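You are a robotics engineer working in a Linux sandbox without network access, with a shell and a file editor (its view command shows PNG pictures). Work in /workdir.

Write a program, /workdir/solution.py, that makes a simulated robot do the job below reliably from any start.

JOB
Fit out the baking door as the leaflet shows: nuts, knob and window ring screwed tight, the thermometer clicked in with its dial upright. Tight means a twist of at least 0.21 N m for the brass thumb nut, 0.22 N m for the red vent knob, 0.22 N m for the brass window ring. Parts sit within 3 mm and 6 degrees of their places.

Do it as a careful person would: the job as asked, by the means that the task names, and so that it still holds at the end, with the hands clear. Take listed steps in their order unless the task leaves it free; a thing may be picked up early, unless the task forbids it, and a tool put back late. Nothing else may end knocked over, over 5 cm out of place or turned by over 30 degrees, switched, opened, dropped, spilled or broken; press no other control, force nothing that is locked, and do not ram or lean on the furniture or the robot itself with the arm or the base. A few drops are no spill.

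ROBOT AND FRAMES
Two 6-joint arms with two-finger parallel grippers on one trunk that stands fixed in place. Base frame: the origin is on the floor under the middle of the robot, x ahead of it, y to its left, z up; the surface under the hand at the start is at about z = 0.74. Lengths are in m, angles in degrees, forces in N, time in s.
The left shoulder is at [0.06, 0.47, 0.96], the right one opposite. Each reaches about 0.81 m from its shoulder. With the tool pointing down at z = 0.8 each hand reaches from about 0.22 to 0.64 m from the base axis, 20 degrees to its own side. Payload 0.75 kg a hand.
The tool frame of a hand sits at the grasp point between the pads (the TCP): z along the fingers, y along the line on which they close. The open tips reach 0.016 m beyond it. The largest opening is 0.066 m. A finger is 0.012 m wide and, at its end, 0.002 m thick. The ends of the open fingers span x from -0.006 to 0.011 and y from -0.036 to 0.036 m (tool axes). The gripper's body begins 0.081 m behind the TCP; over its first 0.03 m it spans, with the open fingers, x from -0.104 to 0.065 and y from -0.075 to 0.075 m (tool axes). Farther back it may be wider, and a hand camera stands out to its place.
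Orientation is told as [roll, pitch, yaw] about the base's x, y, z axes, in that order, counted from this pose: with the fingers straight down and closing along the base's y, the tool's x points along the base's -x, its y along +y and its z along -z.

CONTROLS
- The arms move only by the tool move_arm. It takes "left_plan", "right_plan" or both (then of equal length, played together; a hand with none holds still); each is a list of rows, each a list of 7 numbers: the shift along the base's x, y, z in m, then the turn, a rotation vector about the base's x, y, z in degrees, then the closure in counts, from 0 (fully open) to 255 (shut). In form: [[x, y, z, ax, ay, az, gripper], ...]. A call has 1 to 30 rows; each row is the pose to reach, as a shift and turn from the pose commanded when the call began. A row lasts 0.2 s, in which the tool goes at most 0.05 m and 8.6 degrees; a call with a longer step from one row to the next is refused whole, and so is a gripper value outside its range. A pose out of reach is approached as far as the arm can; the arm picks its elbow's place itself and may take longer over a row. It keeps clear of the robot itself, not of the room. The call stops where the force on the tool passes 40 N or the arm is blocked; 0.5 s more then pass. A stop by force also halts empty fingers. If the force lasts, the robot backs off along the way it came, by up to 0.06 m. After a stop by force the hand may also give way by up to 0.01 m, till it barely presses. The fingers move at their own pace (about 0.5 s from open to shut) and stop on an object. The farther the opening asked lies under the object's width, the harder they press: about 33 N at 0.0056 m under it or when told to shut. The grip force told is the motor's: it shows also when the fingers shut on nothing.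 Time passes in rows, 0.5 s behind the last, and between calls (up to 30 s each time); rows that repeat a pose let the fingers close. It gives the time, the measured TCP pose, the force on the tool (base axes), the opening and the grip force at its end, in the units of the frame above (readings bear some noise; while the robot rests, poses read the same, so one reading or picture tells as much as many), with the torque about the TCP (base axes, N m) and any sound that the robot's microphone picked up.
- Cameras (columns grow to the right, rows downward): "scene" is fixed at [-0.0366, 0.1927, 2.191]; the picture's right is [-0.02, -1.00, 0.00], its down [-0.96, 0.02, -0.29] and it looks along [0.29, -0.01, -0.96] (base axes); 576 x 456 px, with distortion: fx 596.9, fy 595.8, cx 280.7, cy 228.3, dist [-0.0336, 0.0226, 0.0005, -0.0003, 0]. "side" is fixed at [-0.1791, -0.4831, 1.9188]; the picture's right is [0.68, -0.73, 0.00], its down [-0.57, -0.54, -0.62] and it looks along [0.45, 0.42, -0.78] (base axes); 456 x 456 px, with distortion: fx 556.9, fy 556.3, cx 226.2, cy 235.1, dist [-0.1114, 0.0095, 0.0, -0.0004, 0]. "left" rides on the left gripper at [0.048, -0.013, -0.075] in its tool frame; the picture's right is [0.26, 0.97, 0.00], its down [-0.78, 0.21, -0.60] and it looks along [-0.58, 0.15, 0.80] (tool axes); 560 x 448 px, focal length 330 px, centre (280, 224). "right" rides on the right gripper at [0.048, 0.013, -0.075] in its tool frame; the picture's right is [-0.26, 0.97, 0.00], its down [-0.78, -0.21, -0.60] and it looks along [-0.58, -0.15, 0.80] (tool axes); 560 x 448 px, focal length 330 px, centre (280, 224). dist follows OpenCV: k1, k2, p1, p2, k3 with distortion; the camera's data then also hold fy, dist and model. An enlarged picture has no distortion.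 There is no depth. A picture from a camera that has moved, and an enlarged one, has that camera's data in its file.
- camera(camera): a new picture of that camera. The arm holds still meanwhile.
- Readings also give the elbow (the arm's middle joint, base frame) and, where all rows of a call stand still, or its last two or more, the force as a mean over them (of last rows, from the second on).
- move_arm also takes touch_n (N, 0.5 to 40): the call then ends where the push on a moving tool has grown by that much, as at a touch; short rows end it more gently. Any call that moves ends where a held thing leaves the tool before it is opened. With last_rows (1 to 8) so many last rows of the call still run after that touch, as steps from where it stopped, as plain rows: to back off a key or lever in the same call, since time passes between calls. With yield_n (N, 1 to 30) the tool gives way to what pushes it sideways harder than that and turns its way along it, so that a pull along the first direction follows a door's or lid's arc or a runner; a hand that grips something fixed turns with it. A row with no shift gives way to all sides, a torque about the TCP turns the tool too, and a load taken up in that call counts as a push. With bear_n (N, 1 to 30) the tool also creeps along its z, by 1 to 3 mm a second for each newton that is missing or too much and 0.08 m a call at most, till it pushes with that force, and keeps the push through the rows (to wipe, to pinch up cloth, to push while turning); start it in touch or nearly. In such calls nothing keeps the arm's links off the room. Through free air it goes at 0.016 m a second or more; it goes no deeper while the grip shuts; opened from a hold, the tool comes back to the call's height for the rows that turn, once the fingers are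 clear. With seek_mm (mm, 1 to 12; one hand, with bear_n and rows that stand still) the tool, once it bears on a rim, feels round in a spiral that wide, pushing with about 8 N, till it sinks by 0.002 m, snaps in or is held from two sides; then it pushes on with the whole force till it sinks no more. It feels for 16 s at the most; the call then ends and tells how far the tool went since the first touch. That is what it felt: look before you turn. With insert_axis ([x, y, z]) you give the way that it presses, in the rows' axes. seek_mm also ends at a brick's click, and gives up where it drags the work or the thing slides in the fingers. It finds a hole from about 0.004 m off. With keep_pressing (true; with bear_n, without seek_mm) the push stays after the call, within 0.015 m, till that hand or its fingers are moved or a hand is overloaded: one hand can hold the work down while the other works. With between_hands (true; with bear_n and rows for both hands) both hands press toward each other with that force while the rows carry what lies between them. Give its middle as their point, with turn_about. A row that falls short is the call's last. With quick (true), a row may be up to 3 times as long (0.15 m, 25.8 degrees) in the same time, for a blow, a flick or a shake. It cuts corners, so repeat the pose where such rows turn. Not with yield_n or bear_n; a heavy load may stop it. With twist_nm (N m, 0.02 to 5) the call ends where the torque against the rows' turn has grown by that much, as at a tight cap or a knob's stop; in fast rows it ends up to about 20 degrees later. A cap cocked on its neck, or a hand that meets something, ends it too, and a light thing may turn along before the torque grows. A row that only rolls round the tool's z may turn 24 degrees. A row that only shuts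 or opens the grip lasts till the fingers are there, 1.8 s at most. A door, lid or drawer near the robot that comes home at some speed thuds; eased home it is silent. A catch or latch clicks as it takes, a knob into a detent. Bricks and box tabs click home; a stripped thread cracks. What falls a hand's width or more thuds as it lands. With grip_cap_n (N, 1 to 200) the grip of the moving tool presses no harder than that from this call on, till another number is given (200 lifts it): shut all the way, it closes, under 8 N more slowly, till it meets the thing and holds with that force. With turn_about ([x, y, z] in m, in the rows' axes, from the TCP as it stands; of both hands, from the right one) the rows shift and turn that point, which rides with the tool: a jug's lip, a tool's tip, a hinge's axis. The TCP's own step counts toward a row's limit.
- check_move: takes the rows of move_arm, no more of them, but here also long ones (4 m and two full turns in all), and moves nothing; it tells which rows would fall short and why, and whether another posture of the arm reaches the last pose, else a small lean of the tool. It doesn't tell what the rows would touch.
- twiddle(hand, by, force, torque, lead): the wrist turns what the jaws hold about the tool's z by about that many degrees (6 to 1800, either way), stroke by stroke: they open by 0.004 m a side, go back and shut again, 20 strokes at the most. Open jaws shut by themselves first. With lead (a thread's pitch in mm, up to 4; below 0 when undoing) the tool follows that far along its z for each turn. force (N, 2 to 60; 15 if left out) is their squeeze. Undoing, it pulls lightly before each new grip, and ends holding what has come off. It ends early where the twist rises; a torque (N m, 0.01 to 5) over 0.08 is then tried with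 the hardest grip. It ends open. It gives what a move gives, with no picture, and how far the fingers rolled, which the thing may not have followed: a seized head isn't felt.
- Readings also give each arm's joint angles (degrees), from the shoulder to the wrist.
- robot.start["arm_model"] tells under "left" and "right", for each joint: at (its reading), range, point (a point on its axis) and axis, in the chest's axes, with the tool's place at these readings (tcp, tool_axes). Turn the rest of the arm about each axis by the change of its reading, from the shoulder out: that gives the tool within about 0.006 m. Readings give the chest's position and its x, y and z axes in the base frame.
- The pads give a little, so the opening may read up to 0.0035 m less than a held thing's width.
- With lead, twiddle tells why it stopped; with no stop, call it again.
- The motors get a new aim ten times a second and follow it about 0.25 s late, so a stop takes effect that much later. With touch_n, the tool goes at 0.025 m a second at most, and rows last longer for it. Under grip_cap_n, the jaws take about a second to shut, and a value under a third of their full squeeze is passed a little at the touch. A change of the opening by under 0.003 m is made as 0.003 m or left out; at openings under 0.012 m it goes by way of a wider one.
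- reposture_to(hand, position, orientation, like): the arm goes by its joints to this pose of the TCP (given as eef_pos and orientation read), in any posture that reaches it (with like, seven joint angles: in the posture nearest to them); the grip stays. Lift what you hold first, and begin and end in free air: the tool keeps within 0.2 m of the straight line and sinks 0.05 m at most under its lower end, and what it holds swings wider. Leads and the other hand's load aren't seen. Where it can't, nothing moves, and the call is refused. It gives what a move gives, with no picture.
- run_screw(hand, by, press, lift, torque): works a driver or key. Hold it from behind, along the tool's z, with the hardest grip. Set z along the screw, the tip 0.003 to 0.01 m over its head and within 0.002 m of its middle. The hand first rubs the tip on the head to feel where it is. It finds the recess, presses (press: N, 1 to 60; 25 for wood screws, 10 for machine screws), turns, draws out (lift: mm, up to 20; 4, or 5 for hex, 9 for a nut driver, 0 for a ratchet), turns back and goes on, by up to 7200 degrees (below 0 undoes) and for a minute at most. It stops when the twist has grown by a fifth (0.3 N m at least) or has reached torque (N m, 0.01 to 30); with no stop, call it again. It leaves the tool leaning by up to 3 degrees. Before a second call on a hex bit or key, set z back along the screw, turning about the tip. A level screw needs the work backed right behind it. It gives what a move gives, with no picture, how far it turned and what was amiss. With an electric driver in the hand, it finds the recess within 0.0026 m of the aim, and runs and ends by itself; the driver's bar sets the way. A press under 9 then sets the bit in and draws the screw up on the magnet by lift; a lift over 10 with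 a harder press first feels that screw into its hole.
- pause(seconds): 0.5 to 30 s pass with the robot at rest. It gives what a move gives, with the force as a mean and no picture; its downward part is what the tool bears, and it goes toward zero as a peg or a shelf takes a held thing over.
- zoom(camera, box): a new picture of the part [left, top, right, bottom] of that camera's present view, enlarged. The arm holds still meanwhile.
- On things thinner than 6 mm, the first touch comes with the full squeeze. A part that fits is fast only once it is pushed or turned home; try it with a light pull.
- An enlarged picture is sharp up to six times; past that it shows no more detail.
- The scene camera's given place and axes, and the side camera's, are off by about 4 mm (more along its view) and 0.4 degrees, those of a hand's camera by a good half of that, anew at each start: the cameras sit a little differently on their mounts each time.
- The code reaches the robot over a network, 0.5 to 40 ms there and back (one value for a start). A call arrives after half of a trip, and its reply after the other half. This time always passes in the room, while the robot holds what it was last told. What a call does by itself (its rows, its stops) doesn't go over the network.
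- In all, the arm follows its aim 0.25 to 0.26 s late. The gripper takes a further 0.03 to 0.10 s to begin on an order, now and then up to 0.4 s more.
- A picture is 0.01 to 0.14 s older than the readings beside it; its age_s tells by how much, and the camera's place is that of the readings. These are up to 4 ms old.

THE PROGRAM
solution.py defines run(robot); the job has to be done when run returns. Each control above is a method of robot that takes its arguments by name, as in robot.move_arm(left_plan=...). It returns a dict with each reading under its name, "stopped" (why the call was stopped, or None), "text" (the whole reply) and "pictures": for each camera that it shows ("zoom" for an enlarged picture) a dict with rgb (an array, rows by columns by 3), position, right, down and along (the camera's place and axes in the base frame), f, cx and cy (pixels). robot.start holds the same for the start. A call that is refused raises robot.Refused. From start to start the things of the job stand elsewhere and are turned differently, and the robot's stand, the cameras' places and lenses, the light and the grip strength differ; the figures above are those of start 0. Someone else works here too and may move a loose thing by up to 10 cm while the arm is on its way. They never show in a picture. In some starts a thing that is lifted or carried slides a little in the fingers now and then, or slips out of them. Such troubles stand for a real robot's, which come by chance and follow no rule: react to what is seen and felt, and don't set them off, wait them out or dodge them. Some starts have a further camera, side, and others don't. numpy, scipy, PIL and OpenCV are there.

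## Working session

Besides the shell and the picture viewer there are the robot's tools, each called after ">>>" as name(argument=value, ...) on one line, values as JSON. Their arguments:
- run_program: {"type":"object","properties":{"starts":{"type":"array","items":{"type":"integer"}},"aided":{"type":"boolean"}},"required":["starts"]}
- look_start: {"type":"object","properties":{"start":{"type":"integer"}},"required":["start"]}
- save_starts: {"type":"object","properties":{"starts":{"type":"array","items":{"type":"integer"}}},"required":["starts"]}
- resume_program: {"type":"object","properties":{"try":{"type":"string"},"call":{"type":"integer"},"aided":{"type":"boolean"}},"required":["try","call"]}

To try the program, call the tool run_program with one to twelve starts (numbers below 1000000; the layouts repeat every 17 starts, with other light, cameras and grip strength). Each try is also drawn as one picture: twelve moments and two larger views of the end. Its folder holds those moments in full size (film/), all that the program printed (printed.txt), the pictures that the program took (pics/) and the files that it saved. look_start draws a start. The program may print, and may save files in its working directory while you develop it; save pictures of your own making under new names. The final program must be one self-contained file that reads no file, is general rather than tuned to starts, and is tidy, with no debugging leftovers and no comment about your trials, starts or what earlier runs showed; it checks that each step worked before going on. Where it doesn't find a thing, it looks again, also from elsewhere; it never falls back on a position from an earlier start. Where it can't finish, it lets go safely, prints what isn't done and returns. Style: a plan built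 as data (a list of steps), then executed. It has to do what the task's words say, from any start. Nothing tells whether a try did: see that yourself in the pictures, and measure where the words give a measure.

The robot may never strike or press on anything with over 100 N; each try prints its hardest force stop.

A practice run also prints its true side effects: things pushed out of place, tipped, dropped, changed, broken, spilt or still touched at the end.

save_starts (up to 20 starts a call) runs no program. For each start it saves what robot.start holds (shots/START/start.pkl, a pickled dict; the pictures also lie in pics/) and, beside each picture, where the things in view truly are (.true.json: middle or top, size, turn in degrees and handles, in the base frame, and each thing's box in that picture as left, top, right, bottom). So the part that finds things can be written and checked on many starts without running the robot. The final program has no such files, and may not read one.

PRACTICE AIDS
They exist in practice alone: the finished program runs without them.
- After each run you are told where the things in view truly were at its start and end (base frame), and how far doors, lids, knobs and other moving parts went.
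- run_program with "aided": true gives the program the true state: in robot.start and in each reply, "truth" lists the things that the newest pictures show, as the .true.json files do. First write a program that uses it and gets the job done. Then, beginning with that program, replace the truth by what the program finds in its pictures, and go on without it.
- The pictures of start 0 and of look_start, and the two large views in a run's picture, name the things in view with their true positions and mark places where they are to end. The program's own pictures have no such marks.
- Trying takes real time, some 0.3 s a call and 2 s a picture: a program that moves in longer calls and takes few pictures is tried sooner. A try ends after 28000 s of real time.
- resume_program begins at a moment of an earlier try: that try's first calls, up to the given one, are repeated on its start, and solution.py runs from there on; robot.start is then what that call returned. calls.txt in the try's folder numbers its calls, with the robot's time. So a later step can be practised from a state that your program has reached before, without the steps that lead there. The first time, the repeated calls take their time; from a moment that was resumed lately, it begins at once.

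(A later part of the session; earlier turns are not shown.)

```bash
cd /workdir; ls; ls src dev; wc -l src/*.py; cat src/00_head.py
```

```text
__pycache__
dev
pics
plans
runs
shots
solution.py
src
start0
dev:
a1.py
a2.out
a2.py
a3.py
a4.py
a5.py
a6.py
a7.py
a8.py
b1.py
b2.py
base0.py
build.py
c1.py
c2.py
c3.py
c4.py
c5.py
c6.py
e1.py
e2.py
e3.py
e4.py
e5.py
ed.py
ev.py
f1.py
f2.py
f3.py
f4.py
fake.py
g.py
h0.py
h1.py
h2.py
h3.py
h4.py
held.py
hooks.py
k1.py
k2.py
k3.py
lib.py
mont.py
ov.py
rp.py
scenes.pkl
sh.py
show.py
t1.py
t2.py
t3.py
t4.py
t5.py
t6.py
t7.py
tw.py

src:
00_head.py
10_chain.py
20_view.py
30_shapes.py
35_kinds.py
40_arm.py
50_scan.py
60_room.py
70_hands.py
80_job.py
90_plan.py
   123 src/00_head.py
    70 src/10_chain.py
   246 src/20_view.py
   161 src/30_shapes.py
    69 src/35_kinds.py
   259 src/40_arm.py
   161 src/50_scan.py
   250 src/60_room.py
   277 src/70_hands.py
   416 src/80_job.py
    81 src/90_plan.py
  2113 total
"""Fit out the baking door as its leaflet shows.

Places are kept in the base frame as it is pinned to the door: the fixed camera finds the door and
the loose parts, each arm is then calibrated against the door through its hand camera, and every
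grasp and every fit is aimed and checked by matching the parts' outlines to that camera's pictures.
Lengths are in metres, angles in degrees.
"""
from copy import copy
from dataclasses import dataclass, replace

import cv2
import numpy as np
from scipy.optimize import least_squares, linear_sum_assignment
from scipy.spatial.transform import Rotation

MM = 0.001
UP = np.array([0.0, 0.0, 1.0])


class Trouble(Exception):
    """A step did not come out as it should; it may be tried again."""


# ---------------------------------------------------------------------------------- geometry

def rot_x(angle):
    c, s = np.cos(np.radians(angle)), np.sin(np.radians(angle))
    return np.array([[1, 0, 0], [0, c, -s], [0, s, c]])


def rot_y(angle):
    c, s = np.cos(np.radians(angle)), np.sin(np.radians(angle))
    return np.array([[c, 0, s], [0, 1, 0], [-s, 0, c]])


def rot_z(angle):
    c, s = np.cos(np.radians(angle)), np.sin(np.radians(angle))
    return np.array([[c, -s, 0], [s, c, 0], [0, 0, 1]])


def rot_vec(vector):
    return cv2.Rodrigues(np.radians(np.asarray(vector, float)))[0]


def turn_of(matrix):
    return Rotation.from_matrix(matrix).as_rotvec(degrees=True)


def norm(vector):
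    return float(np.linalg.norm(vector))


def unit(vector):
    return np.asarray(vector, float) / norm(vector)


def wrap(angle, period=360):
    return (angle + period / 2) % period - period / 2


def heading(vector):
    return float(np.degrees(np.arctan2(vector[1], vector[0])))


def angle_between(a, b):
    return float(np.degrees(np.arccos(np.clip(unit(a) @ unit(b), -1, 1))))


class Pose:
    """A place p and axes R (as columns)."""

    def __init__(self, p=(0, 0, 0), R=None):
        self.p = np.array(p, float)
        self.R = np.eye(3) if R is None else np.array(R, float)

    def __matmul__(self, other):
        return Pose(self.p + self.R @ other.p, self.R @ other.R)

    def inverse(self):
        return Pose(-self.R.T @ self.p, self.R.T)

    def apply(self, points):
        return np.asarray(points, float) @ self.R.T + self.p

    def local(self, points):
        return (np.asarray(points, float) - self.p) @ self.R

    def shifted(self, shift):
        return Pose(self.p + shift, self.R)

    def raised(self, height):
        return Pose(self.p + height * UP, self.R)

    def nudged(self, x):
        """Shifted by x[:3] (mm) and turned about its own place by x[3:6], in the outer axes."""
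        return Pose(self.p + MM * np.asarray(x[:3]), rot_vec(x[3:6]) @ self.R)

    def turned_about(self, point, turn):
        return Pose(point + turn @ (self.p - point), turn @ self.R)

    def offset_from(self, other):
        """The x for which other.nudged(x) is this pose."""
        return np.r_[(self.p - other.p) / MM, turn_of(self.R @ other.R.T)]

    @property
    def yaw(self):
        return heading(self.R[:, 0])

    @property
    def tilt(self):
        return angle_between(self.R[:, 2], UP)

    @property
    def tipped(self):
        return 10 < self.tilt < 170


FINGERS_DOWN = np.diag([-1.0, 1.0, -1.0])


def tool_axes(yaw, lean=0):
    """The hand faces yaw; with lean its fingers point forward as well as down."""
    return rot_z(yaw) @ rot_y(-lean) @ FINGERS_DOWN
```

```bash
cd /workdir; cat src/80_job.py
```

```text
# ---------------------------------------------------------------------------------- the job

STAND = [rectangle(-200, 190, -800, 800, 830)] + [ring_of(0.11, 0.93) + [0.06, y, 0] for y in (0.47, -0.47)]
NEEDLE_UPRIGHT = 121.5


@dataclass(eq=False)
class Fitting:
    """Where a part belongs on the door.

    The heights are in mm above its seat: at entry it meets its guide, and it rests no higher than
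    rest until it is screwed or clicked home. Seated, it is hidden up to sunk. Its thread is about
    turn degrees long, and it is screwed on till the wrist reads this twist (N m), which leaves a
    margin over the twist that the job asks for.
    """
    name: str
    kind: Kind
    seat: Pose
    entry: float
    rest: float = 2.5
    sunk: float = 0
    turn: float = 0
    twist: float = 0


@dataclass
class Load:
    """A part in a hand: its pose in the tool frame, and the pose from which it was taken."""
    arm: Arm
    grasp: Grasp
    part: Part
    hold: Pose
    origin: Pose

    @property
    def points(self):
        return self.hold.apply(np.vstack(self.part.kind.shape.hulls))


class Job:
    """What is known of the bench, and the actions that the plan is made of.

    It keeps how high each fitted part is above its seat and how far it has been screwed on, the parts
    that were not where they had been seen, and the poses of the hands at which something went wrong.
    """

    def __init__(self, robot):
        self.robot = robot
        self.arms = [Arm(robot, side) for side in ("left", "right")]
        self.door, self.load = None, None
        self.leaflet, self.holders, self.loose = [], [], []
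        self.heights, self.turned = {}, {}
        self.mistaken, self.mishaps = [], []

    def seated(self, fitting):
        return Part(fitting.kind, (self.door @ fitting.seat).raised(self.heights[fitting]))

    def fitted_hulls(self, but=None):
        return [hull for fitting in self.heights if fitting is not but for hull in self.seated(fitting).hulls]

    def room(self, but=None):
        """The room as it is, without this loose part or fitting."""
        hulls = STAND + self.leaflet + [holder.pose.p + HOLDER_PLATE for holder in self.holders]
        hulls += [hull for part in self.holders + self.loose if part is not but for hull in part.hulls]
        hulls += self.fitted_hulls(but) + [self.door.apply(hull) for hull in DOOR.hulls if self.door]
        return Room(hulls, self.mishaps)

    def clear_for(self, arm=None):
        for other in self.arms:
            if other is not arm:
                park(other, self.room())

    def nearest_arm(self, place):
        return min(self.arms, key=lambda arm: norm(place - arm.shoulder))

    # -- seeing

    def survey(self, doubted=None):
        """Find the door and the loose parts with the fixed camera, and the doubted fitting if it lies about."""
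        self.clear_for()
        survey = Survey(overview(self.robot))
        door = survey.find_door()
        if self.door is None or np.abs(door.apply(DOOR.rim) - self.door.apply(DOOR.rim)).max() > 1.2 * MM:
            self.door = door
        self.ignore_door(survey)
        self.leaflet = self.leaflet or survey.find_leaflet()
        survey.ignore(self.leaflet)
        self.holders = self.holders or survey.find_parts(HOLDERS, door)
        fitted = [fitting.kind for fitting in self.heights if fitting is not doubted]
        self.loose = []
        self.add_loose(survey, [kind for kind in KINDS for _ in range(kind.count - fitted.count(kind))])

    def ignore_door(self, survey):
        survey.ignore([self.door.apply(DOOR.rim)], ["any", "iron"])
        survey.ignore([self.door.apply(hull) for hull in DOOR.hulls[1:]] + self.fitted_hulls())

    def plausible(self, part):
        """False for what is only a holder's plate, or has been looked for there in vain."""
        on_plate = any((np.abs(part.centre - holder.pose.p)[:2] < HOLDER_PLATE[2, :2] + 2 * MM).all()
                       for holder in self.holders)
        missed = any(other.kind is part.kind and norm(other.centre - part.centre) < 8 * MM
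                     and abs(other.pose.tilt - part.pose.tilt) < 15 for other in self.mistaken)
        return not missed and (part.kind is THERMOMETER or not on_plate)

    def add_loose(self, survey, kinds):
        for part in survey.find_parts(kinds, self.door, self.plausible):
            if part.kind is THERMOMETER and part.pose.tilt < 20:
                others = [holder for holder in self.holders if holder.kind is not HOLDERS[0]]
                self.holders = others + [Part(HOLDERS[0], part.pose)]
                part.pose = part.pose.raised(6 * MM)
            self.loose.append(part)

    def parts(self, kind):
        return [part for part in self.loose if part.kind is kind]

    def search(self, kind):
        """Look with the hand cameras for such a part: where it was last seen, then all over the bench."""
        places = [part.centre[:2] for part in self.mistaken if part.kind is kind][-1:]
        places += [(x, side * y) for side in (1, -1) for x in (0.32, 0.62) for y in (0.1, 0.33, 0.58)]
        for x, y in places:
            middle = np.array([x, y, TABLE])
            arm = self.nearest_arm(middle)
            self.clear_for(arm)
            if any(look_from(arm, self.room(), middle, 0, lean, 0.36) for lean in (-15, 0, 15)):
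                survey = Survey(close_up(arm, middle))
                self.ignore_door(survey)
                survey.ignore(self.leaflet + [hull for part in self.loose for hull in part.hulls])
                self.add_loose(survey, [kind])
                if self.parts(kind):
                    return
        self.mistaken = []
        raise Trouble(f"no {kind.name} is to be seen")

    def look_again(self, part):
        self.mistaken.append(part)
        self.survey()

    def strayed(self, fitting):
        """Whether a part that was put in its place is seen lying elsewhere."""
        self.survey(doubted=fitting)
        fitted = sum(other.kind is fitting.kind for other in self.heights)
        return fitted + len(self.parts(fitting.kind)) > fitting.kind.count

    def calibrate(self, side):
        arm = next(arm for arm in self.arms if arm.side == side)
        self.clear_for(arm)
        calibrate(arm, self.room(), self.door)

    def sight_door(self, arm):
        view = arm.look()
        for hull in self.fitted_hulls() + [hull for part in self.loose for hull in part.hulls]:
            view.cover(hull, 3)
        if arm.sight_door(view, self.door) is False:
            raise Trouble("the door is not where it was")

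    def look_at(self, arm, fitting, depth=0):
        """A close picture of a fitted part, which may have sunk by depth."""
        corners = np.vstack(self.seated(fitting).hulls)
        corners = corners[corners[:, 2] > corners[:, 2].min() + (fitting.sunk - 0.1) * MM]
        corners = np.vstack([corners, corners - depth * UP])
        return arm.look(np.vstack([corners + shift for shift in grid(8 * MM, 8 * MM, np.eye(3))]))

    def sight_seated(self, arm, fitting):
        """Measure how high a part sits on its guide; gives its pose, or None if it isn't made out."""
        part, shape = self.seated(fitting), fitting.kind.shape.sunk(fitting.sunk * MM)
        depth = max(self.heights[fitting] - 4 * MM, 0)
        rises = np.arange(-depth - 7 * MM, 7.1 * MM, 0.5 * MM)
        shifts = np.vstack([grid(2.1 * MM, 0.7 * MM, LEVEL) + rise * UP for rise in rises])
        turns, play = grid(42 * (fitting.kind is DISC), 6, [UP]), 0.5
        if fitting.kind is THERMOMETER:  # it can lean until it is clicked in
            turns, play = grid(5.7, 2.5, LEVEL), 1.5
        guesses = [part.pose @ Pose(R=rot_vec(turn)) for turn in turns]
        view = self.look_at(arm, fitting, depth)
        pose, match = locate(view, shape, guesses, shifts, 0.8 * MM, [play, play, 3, play, play, 3])
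        if not convincing(match, fitting.kind):
            return None
        self.heights[fitting] += (pose.p - part.pose.p)[2]
        return pose

    def views_of(self, arm, place):
        """Leave the hand camera where it is, then point it at the place from other sides."""
        yield
        for yaw in (0, 65, -65):
            if look_from(arm, self.room(), place, yaw, 5, 0.25):
                yield

    def misfits(self, arm, fitting, highest):
        """None as soon as the part is seen rightly turned and no higher than highest (mm); else the poses seen."""
        poses, period = [], fitting.kind.period
        for _ in self.views_of(arm, self.seated(fitting).centre):
            self.sight_door(arm)
            if pose := self.sight_seated(arm, fitting):
                askew = period and abs(wrap(pose.yaw - self.seated(fitting).pose.yaw, period)) > 3.5
                if self.heights[fitting] < highest * MM and not askew:
                    return None
                poses.append(pose)
        return poses

    # -- carrying

    def take(self, arm, grasp, part):
        """Take hold of a loose part; gives False if it is not as planned for."""
        room = self.room(part)
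        self.clear_for(arm)
        planned = grasp.tool(part.pose)
        hover(arm, room, planned, HOVER)
        if not sight_loose(arm, part, 16 * MM):
            if not any(sight_loose(arm, part, 36 * MM, leaning=True) for _ in self.views_of(arm, part.centre)):
                self.look_again(part)
                return False
        seen, below = copy(part), DOOR.level(self.door, part.centre) - np.vstack(part.hulls)[:, 2].min()
        part.pose = part.pose.raised(np.clip(below, 0, 3 * MM))
        tool = grasp.tool(part.pose)
        crowding = room.crowding(tool, grasp.opening)
        if arm.chain.leeway(tool) < 0 or crowding == np.inf or norm(tool.offset_from(planned)[3:]) > 25:
            return False
        if norm(arm.miss(tool)[:2]) > 0.02 or norm(tool.offset_from(arm.tool)[3:]) > 15:
            hover(arm, room, tool, HOVER)
        grasp = replace(grasp, narrow=crowding >= Room.CRAMPED)
        straddle(arm, grasp, seen)
        pinch(arm, grasp)
        hold = arm.tool.inverse() @ seen.pose
        self.load = Load(arm, grasp, part, hold.shifted(hold.apply(grasp.middle) * [0, -1, 0]), seen.pose)
        return True

    def sight_load(self):
        """See how the load sits in the fingers now; gives its pose."""
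        load, arm, kind = self.load, self.load.arm, self.load.part.kind
        if not holding(arm, load.grasp):
            raise Trouble(f"the {kind.name} has slipped")
        load.hold = sight_held(arm, kind, load.hold) or load.hold
        load.part.pose = arm.tool @ load.hold
        return load.part.pose

    def perched(self, target, entry):
        """Whether a nut or knob that feels seated has only tipped or slid in the fingers on the end of its stud."""
        if self.load.part.kind not in (NUT, KNOB):
            return False
        self.load.arm.relax()
        pose = self.sight_load()
        return pose.tilt > 8 or (pose.p - target.p)[2] > entry - 2 * MM

    def put(self, target, entry=0, rest=2.5 * MM, on_door=False):
        """Set the load down at the target, by way of a guide that begins at entry; gives how high it stopped."""
        load, arm, kind = self.load, self.load.arm, self.load.part.kind
        hover(arm, self.room(load.part), (target @ load.hold.inverse()).raised(entry), 0.02, load.points)
        for _ in range(4):
            self.sight_load()
            if on_door:
                self.sight_door(arm)
            home, tip = target @ load.hold.inverse(), load.hold.p
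            arm.settle(home.raised(entry + 4 * MM), tip, 0.45 * MM if entry else 2 * MM)
            height = lower(arm, home, tip, entry, rest)
            if not entry or height < max(rest, entry / 3, entry - 16 * MM) and not self.perched(target, entry):
                load.part.pose, self.load = target, None
                let_go(arm, load.grasp.opening)
                return height
            arm.relax()
            arm.glide(home.raised(entry + 0.015), 0.01)
        raise Trouble(f"the {kind.name} does not go in")

    def fetch(self, fitting, part=None):
        """Carry this part, or the handiest, to its seat, by way of a resting place where one grasp won't do."""
        kind = fitting.kind
        for _ in range(10):
            if not self.parts(kind):
                self.search(kind)
            routes = [(Router(self.arms, self.room(part), kind).route(part.pose, fitting.seat, self.door), part)
                      for part in ([part] if part in self.loose else self.parts(kind))]
            (cost, *leg), part = min(routes, key=lambda route: route[0][0])
            if cost == np.inf:
                self.look_again(part)
                continue
            arm, grasp, target, last = leg
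            if not self.take(arm, grasp, part):
                continue
            if last:
                self.heights[fitting] = self.put(target, fitting.entry * MM, fitting.rest * MM, on_door=True)
                self.loose.remove(part)
                return arm
            self.put(target)
        raise Trouble(f"no hand can bring the {kind.name} to its place")

    def approach(self, arm, grasp, fitting):
        """Get the hand ready above a seated part, and take a fresh look at both door and part."""
        self.clear_for(arm)
        hover(arm, self.room(), grasp.tool(self.seated(fitting).pose), 0.035)
        self.sight_door(arm)
        self.sight_seated(arm, fitting)

    def reach_for(self, fitting):
        """Get a hand ready to turn a seated part."""
        arm, grasp, span = turning_grasp(self.arms, self.room(fitting), fitting.kind, self.seated(fitting).pose)
        self.approach(arm, grasp, fitting)
        return Strokes(arm, grasp, span, self.seated(fitting))

    # -- the plan's actions

    def fit(self, fitting):
        """Put a part in its place; take it up again where it is seen to sit too high or to have fallen off."""
        part = None
        for _ in range(3):
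            if fitting in self.heights:
                arm = self.nearest_arm(self.seated(fitting).centre)
                self.clear_for(arm)
                look_from(arm, self.room(), self.seated(fitting).centre, 0, 15, 0.25)
            else:
                arm = self.fetch(fitting, part)
            felt = self.heights[fitting]
            poses = self.misfits(arm, fitting, fitting.rest)
            if poses is None:
                return
            if not poses and self.strayed(fitting):
                part = None
            elif len(poses) < 2 and felt < fitting.rest * MM:
                self.heights[fitting] = felt
                return
            elif poses:
                part = Part(fitting.kind, poses[-1])
                self.loose.append(part)
            else:
                raise Trouble(f"the {fitting.name} cannot be made out in its place")
            del self.heights[fitting]
            self.turned.pop(fitting, None)
        raise Trouble(f"the {fitting.name} does not sit in its place")

    def screw(self, fitting):
        """Screw a part down until it is tight; undo it where it gets tight before it is down."""
        strokes = self.reach_for(fitting)
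        straddle(strokes.arm, strokes.grasp, strokes.part)
        strokes.turned = self.turned.get(fitting, 0)
        try:
            twist = strokes.tighten(fitting.twist, fitting.turn)
        finally:
            self.turned[fitting] = strokes.turned
        let_go(strokes.arm, strokes.grasp.opening)
        if strokes.turned < fitting.turn - 400 and self.misfits(strokes.arm, fitting, 4):
            strokes = self.reach_for(fitting)
            straddle(strokes.arm, strokes.grasp, strokes.part)
            strokes.turn(-360 - self.turned.pop(fitting))
            raise Trouble(f"the {fitting.name} went on askew")
        self.heights[fitting] = 0
        print(f"The {fitting.name} is tight at {twist:.2f} N m.")

    def dial_error(self, arm, fitting):
        """By how much the dial has to be turned clockwise to stand upright."""
        pose = self.seated(fitting).pose
        for _ in range(3):
            needle = needle_heading(self.look_at(arm, fitting), pose)
            if needle is not None:
                return wrap(needle - NEEDLE_UPRIGHT - self.door.yaw)
            pose = self.sight_seated(arm, fitting) or pose
        raise Trouble("the dial cannot be read")

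    def turn_upright(self, fitting):
        """Turn the thermometer until its dial reads upright."""
        strokes = self.reach_for(fitting)
        error = self.dial_error(strokes.arm, fitting)
        if abs(error) > 2:
            straddle(strokes.arm, strokes.grasp, strokes.part)
            for _ in range(4):
                if abs(error) > 1.5:
                    strokes.turn(error)
                    error = self.dial_error(strokes.arm, fitting)
            let_go(strokes.arm, strokes.grasp.opening)
        if abs(error) > 3.5:
            raise Trouble("the dial is not upright")

    def click(self, fitting):
        """Press on the dial with both fingertips, harder whenever it stops sinking, till it snaps in."""
        def snapped():
            return any("snap" in arm.heard for arm in self.arms)

        seat = self.door @ fitting.seat
        for hardest in (24, 30, 36):
            if snapped():
                break
            arm, grasp = pressing_grasp(self.arms, self.room(fitting), fitting.kind, (self.seated(fitting).pose, seat))
            self.approach(arm, grasp, fitting)
            tips, axes = MM * np.array([np.clip(3 + grasp.lean / 2, -1.5, 8), 0, 16.6]), grasp.tool(seat).R
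            home = Pose(seat.apply(fitting.kind.shape.height * UP) - axes @ tips, axes)
            arm.opening, newtons = 0.034, 3
            arm.settle(home.raised(self.heights[fitting] + 5 * MM), tips, MM)
            height = lower(arm, home, tips, 0, np.inf)
            while newtons < hardest and height > -6 * MM and not snapped():
                arm.press(tips, newtons)
                before, height = height, -arm.miss(home, tips)[2]
                newtons += 4 * (height > before - 1.5 * MM)
            self.heights[fitting] = max(height, 0)
            let_go(arm, arm.opening)
        if not snapped() and self.misfits(arm, fitting, 2.5) is not None:
            raise Trouble("the thermometer did not click in")
        self.heights[fitting] = 0

    def put_back(self):
        """Take the load back to where it came from, or failing that set it down where the hand is."""
        load = self.load
        try:
            self.put(load.origin, 44 * MM * (load.part.kind is THERMOMETER and load.origin.tilt < 20))
        except (Trouble, self.robot.Refused):
            if self.load and holding(load.arm, load.grasp):
                tool = load.arm.tool
                lower(load.arm, tool.raised(TABLE - tool.apply(load.points)[:, 2].min()), TCP, 0, np.inf)

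    def recover(self):
        """Set down what is held, get the hands clear and look at the bench anew."""
        self.mishaps += [arm.tool for arm in self.arms]
        if self.load and holding(self.load.arm, self.load.grasp):
            self.put_back()
        self.load = None
        for arm in sorted(self.arms, key=lambda arm: arm.opening):
            arm.astray = True
            let_go(arm, min(arm.width + 14 * MM, FULL_OPENING))
        self.survey()
```

```bash
cd /workdir; cat src/70_hands.py
```

```text
# ---------------------------------------------------------------------------------- handling

LEVEL = ([1, 0, 0], [0, 1, 0])
HOVER = 0.05
GOOD_FIT = 0.62


def rise(arm, load=NO_LOAD):
    """Lift the hand till it clears everything."""
    goal = aloft(arm.tool, load)
    if goal.p[2] - arm.tool.p[2] > 0.021:
        arm.glide(within_reach(arm, goal))


def drawn_back(arm, q):
    """Joint angles with the hand turned as it is, but higher up and at a middling reach."""
    _, wrist, tool = arm.chain.links(q)
    drawn = arm.shoulder + rot_z(q[0]) @ [0.38, 0, max(wrist[2] - arm.shoulder[2] + 0.06, 0.2)]
    back = arm.chain.joints(tool.shifted(drawn - wrist))
    return q if back is None else back


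def travel(arm, room, tool, load=NO_LOAD):
    """Rise clear of everything and swing to above this pose."""
    rise(arm, load)
    goal = arm.solved(arm.chain, within_reach(arm, aloft(tool, load)))
    first, second = (drawn_back(arm, q) for q in (arm.q, goal))
    ways = ([goal], [first, goal], [second, goal], [first, second, goal])
    arm.swing(*next((way for way in ways if room.lets_pass(arm, way, load)), ways[-1]))


def hover(arm, room, tool, height, load=NO_LOAD):
    """Go to at most this height above a pose."""
    travel(arm, room, tool, load)
    if arm.tool.p[2] > tool.p[2] + height + 0.01 or norm(arm.miss(tool)[:2]) > 0.01:
        arm.glide(tool.raised(min(height, -arm.miss(tool)[2])))


def park(arm, room):
    """Take the arm out to the side, where it hides nothing and is out of the other's way."""
    side = 78 * arm.outward
    tool = Pose(arm.shoulder + rot_z(side) @ [0.36, 0, 0.05], tool_axes(side))
    if norm(arm.miss(tool)) > 0.05:
        travel(arm, room, tool)


def look_from(arm, room, target, yaw, lean, distance, roll=0):
    """Point the hand camera at a target, with the hand turned by yaw from the arm's line; gives whether it can."""
    axes = tool_axes(heading(target - arm.shoulder) + yaw, lean) @ rot_x(roll)
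    eye = target - distance * axes @ arm.mount.R @ unit([0, -0.27, 1])
    tool = within_reach(arm, Pose(eye - axes @ arm.mount.p, axes), 0.56)
    if arm.chain.leeway(tool) < 4 or room.crowding(tool.raised(-0.03), FULL_OPENING):
        return False
    travel(arm, room, tool.raised(-0.02))
    return True


def calibrate(arm, room, door):
    """Look at the door with the hand turned in different ways until the arm's errors are known."""
    stances = ((-60, 60, 0, 15, 0.33), (0, 0, 0, 12, 0.29), (-20, 30, 65, 0, 0.27, 15), (-20, 30, -70, 5, 0.27, -15),
               (-70, 90, 150, -5, 0.28), (-40, 40, -140, -5, 0.28), (40, 0, -15, 25, 0.27),
               (-60, 80, 30, 10, 0.3, -10), (-60, 80, -30, 10, 0.3, 10))
    views, seen = [], 0
    for x, y, *stance in stances:
        if seen < 6 and look_from(arm, room, door.apply([x * MM, y * MM * arm.outward, DOOR.TOP]), *stance):
            views.append(arm.look())
            seen += bool(arm.sight_door(views[-1], door, rough=True))
    if seen < 4 or not arm.sight_fingers(views):
        raise Trouble(f"the {arm.side} camera could not make out the door and the fingers")


def convincing(match, kind):
    """Whether a fit can be trusted; the bar's long edges alone would fit it anywhere along its length."""
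    return match.share > (0.74 if kind is BAR else 0.45) and match.count > 25


def evidence(match):
    return match.count * (match.share - 0.4)


def sight_loose(arm, part, reach, leaning=False):
    """Fit a part that lies within reach of where it is thought to be; gives whether it does.

    Where it fits poorly it is tried in each way that it can rest and, if asked, leaning on something.
    """
    def fitted(pose, turns, play):
        guesses = [pose.turned_about(Part(kind, pose).centre, rot_z(turn))
                   for turn in (turns if pose.tipped or kind.period else [0])]
        play = play if pose.tipped or kind is THERMOMETER else 0.3
        sigma = [5, 5, max(1.5, 0.6 * play), play, play, 4]
        return locate(view, kind.shape, guesses, grid(reach, step, LEVEL), step, sigma)

    kind, corners, step = part.kind, np.vstack(part.hulls), max(MM, reach / 20)
    place = np.r_[part.centre[:2], corners[:, 2].min()]
    view = arm.look(np.vstack([corners + shift for shift in grid(reach, reach, LEVEL)]))
    pose, match = fitted(part.pose, range(-12, 13, 3), 2)
    slants = range(15, max(kind.tilts), 15) if leaning else ()
    for poor, tilts, turn, play in ((0.78, kind.tilts, 6, 2), (GOOD_FIT, slants, 12, 6)):
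        for tilt in tilts if match.share < poor else ():
            other = fitted(kind.resting(place, 0, tilt), range(0, 360, turn), play)
            if other[1].share > GOOD_FIT and evidence(other[1]) > 1.2 * evidence(match) + 4:
                pose, match = other
    if not convincing(match, kind) or pose.tipped and match.share < GOOD_FIT:
        return False
    part.pose = pose
    return True


def sight_held(arm, kind, hold):
    """Fit the held part, which may have slid in the fingers; gives its pose in the tool frame, or None."""
    corners = hold.apply(np.vstack(kind.shape.hulls))
    view = arm.look(arm.tool.apply(np.vstack([corners + shift for shift in grid(7 * MM, 7 * MM, np.eye(3))])))
    tool, sigma = arm.tool, [3, 0.7, 3, 1, 4, 2]
    pose, match = refine(view, kind.shape, tool @ hold, sigma, 1.5 * MM, tool.R)
    if match.share < 0.8:
        waist, most = hold.apply(kind.pinch * MM * UP), 48 if kind in (NUT, KNOB) else 24
        guesses = [tool @ hold.turned_about(waist, rot_y(turn)) for turn in range(-most, most + 1, 4)]
        slid = locate(view, kind.shape, guesses, grid(12 * MM, 0.8 * MM, tool.R.T[[0, 2]]), 0.8 * MM, sigma, tool.R, 5)
        if slid[1].share > match.share + 0.08:
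            pose, match = slid
    return tool.inverse() @ pose if convincing(match, kind) else None


def straddle(arm, grasp, part):
    """Bring the open fingers down on both sides of the part."""
    tool = grasp.tool(part.pose)
    back = unit(UP - tool.R[2, 1] * tool.R[:, 1])
    arm.opening = grasp.opening
    arm.settle(tool.shifted((((np.vstack(part.hulls) - part.waist) @ back).max() + 10 * MM) * back), TCP, MM)
    for short in (1.5 * MM, 0, 0):
        miss = arm.miss(tool.shifted(short * back))
        if miss @ back < -MM:
            arm.slide((miss + (miss @ back) * back) / 2)
    miss = arm.miss(tool)
    if norm(miss - np.clip(miss @ back, 0, 5 * MM) * back) > 4 * MM:
        raise Trouble(f"the fingers did not get round the {part.kind.name}")


def holding(arm, grasp):
    return abs(arm.width - grasp.width + 1.5 * MM) < 3.2 * MM


def pinch(arm, grasp):
    arm.open(0)
    if not holding(arm, grasp):
        raise Trouble(f"the fingers did not close on the {grasp.kind.name}")


def lower(arm, home, tip, entry, rest):
    """Feed a held part down its guide, pressing where it sticks above rest; gives how high above home it stops."""
    forces, lag = [3, 6, 9], 0
    while True:
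        miss = arm.miss(home, tip)
        step = np.clip(-miss[2] - rest, 4 * MM, 15 * MM) if -miss[2] < entry - 4 * MM else 4 * MM
        arm.slide(np.r_[miss[:2] / 2, -step])
        height = -arm.miss(home, tip)[2]
        lag = max(lag + step + miss[2] + height, 0)
        if height < -3 * MM:
            return height
        if lag > 5 * MM:
            if height < rest or not forces or height > entry - 2 * MM and len(forces) < 3:
                return height
            arm.press(tip, forces.pop(0), wiggle=2)
            arm.send([arm.q + arm.pushing(tip, 0)])
            lag = 2 * MM


def let_go(arm, opening):
    arm.open(opening)
    arm.glide(within_reach(arm, arm.tool.raised(min(HOVER, aloft(arm.tool).p[2] - arm.tool.p[2])), 0.597), 0.015)
    arm.opening = FULL_OPENING
    if arm.astray:
        arm.regain_aim()


class Strokes:
    """A hand that turns a seated part about its upright axis; its angle runs clockwise from 0 to span."""
    PITCH = 1.25 * MM

    def __init__(self, arm, grasp, span, part):
        self.arm, self.grasp, self.span, self.part = arm, grasp, span, part
        self.angle, self.turned = 0, 0
        self.tip = grasp.tool(part.pose).local(part.waist)

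    def tool(self, angle):
        return self.grasp.tool(self.part.pose @ Pose(R=rot_z(-angle)))

    @property
    def offset(self):
        """Where the part is from its place between the fingers, in the tool's axes."""
        return self.arm.tool.local(self.part.waist) - self.tip

    def turn_to(self, angle, step, push=0):
        """Turn the hand, upright in rows of this step, with this further lead in its joints."""
        arm = self.arm
        angles = np.linspace(self.angle, angle, int(2 + abs(angle - self.angle) / (8 if self.grasp.lean else step)))[1:]
        if self.grasp.lean:
            arm.drive([arm.solved(arm.chain, self.tool(angle)) for angle in angles], push)
        else:
            arm.send([arm.q + push + (angle - self.angle) * np.eye(6)[5] for angle in angles])
        self.angle = angle + self.tool(angle).offset_from(arm.tool)[5]

    def grip_at(self, angle):
        """Turn the open hand to this angle and take hold."""
        arm = self.arm
        if abs(angle - self.angle) > 1:
            self.turn_to(angle, 23)
        for _ in range(2):
            if abs(self.offset[0]) > 1.2 * MM or norm(self.offset) > 2.5 * MM:
                arm.glide(self.tool(angle))
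        if abs(self.offset[0]) > 2.5 * MM or norm(self.offset) > 4.5 * MM:
            let_go(arm, self.grasp.opening)
            straddle(arm, replace(self.grasp, yaw=self.grasp.yaw - angle), self.part)
        pinch(arm, self.grasp)
        self.angle = angle + self.tool(angle).offset_from(arm.tool)[5]

    def release(self):
        self.arm.open(self.grasp.opening)

    def turn(self, turn):
        """Turn the part by so much, in as many strokes as that takes."""
        count = int(1 + abs(turn) / self.span)
        for stroke in [turn / count] * count:
            self.grip_at(np.clip(self.angle, max(-stroke, 0), self.span - max(stroke, 0)))
            self.turn_to(self.angle + stroke, 11)
            self.release()

    def twist_by(self, turn, newtons):
        """Turn the gripped part on while bearing down on it; gives the twist at the end."""
        arm, goal = self.arm, self.angle + turn
        push = arm.pushing(self.tip, newtons) - arm.pushing(self.tip, 0) * (1 if self.grasp.lean else 0.6)
        self.turned += turn
        self.turn_to(goal, 13, push)
        self.turned -= goal - self.angle
        self.part.pose = self.part.pose.shifted(-self.offset[1] * arm.tool.R[:, 1] * [1, 1, 0])
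        return arm.twist / np.cos(np.radians(self.grasp.lean))

    def tighten(self, twist, due):
        """Screw the part on till it resists with this twist, or the fingers keep slipping at nearly as much.

        It runs down in long strokes, and in small steps where it drags or nears the turn at which it is due.
        Gives the twist reached.
        """
        step, twists = np.degrees(3 * MM / self.grasp.width), [0, 0]
        self.grip_at(0)
        while len(twists) < 300:
            if self.angle > self.span - step or abs(self.offset[0]) > 3 * MM:
                self.release()
                self.grip_at(0)
            free = due - 100 - self.turned if max(twists[-3:]) < 0.55 * twist else 0
            turn = np.clip(min(free, self.span - self.angle), step, 150)
            twists.append(self.twist_by(turn, 1.5 if self.turned < 400 else 0))
            self.part.pose = self.part.pose.raised(-self.PITCH * turn / 360 * (self.turned < due))
            slipping = sum(felt > 0.72 * twist for felt in twists) >= 12
            if min(twists[-2:]) > twist or twists[-1] > 1.35 * twist or slipping:
                return max(twists[-3:])
        raise Trouble(f"the {self.part.kind.name} does not get tight")


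def needle_heading(view, pose):
    """Where the red needle points on the dial of a thermometer at this pose, or None if it isn't seen."""
    cells = 0.25 * MM * np.stack([*np.mgrid[-130:131, -130:131], np.zeros((261, 261))], -1)
    pixels = view.project(pose.apply(THERMOMETER.shape.height * UP) + cells)
    red, green, blue = np.moveaxis(view.colours(pixels) + 2, 2, 0)
    redness = np.log(2 * red / (green + blue))
    reddish = (redness > np.median(redness[90:-90, 90:-90]) + 0.3) & view.shows(pixels)
    count, labels = cv2.connectedComponents(np.uint8(reddish))
    patches = sorted((cells[labels == k][:, :2] for k in range(1, count)), key=len, reverse=True)
    for patch in patches:
        if len(patch) > 120:
            spread, axes = np.linalg.eigh(np.cov(patch.T))
            across, along = patch.mean(0) @ axes
            if spread[1] > 30 * spread[0] and abs(across) < 10 * MM and 3 * MM < abs(along) < 21 * MM:
                return heading(axes[:, 1] * np.sign(along))
    return None
```

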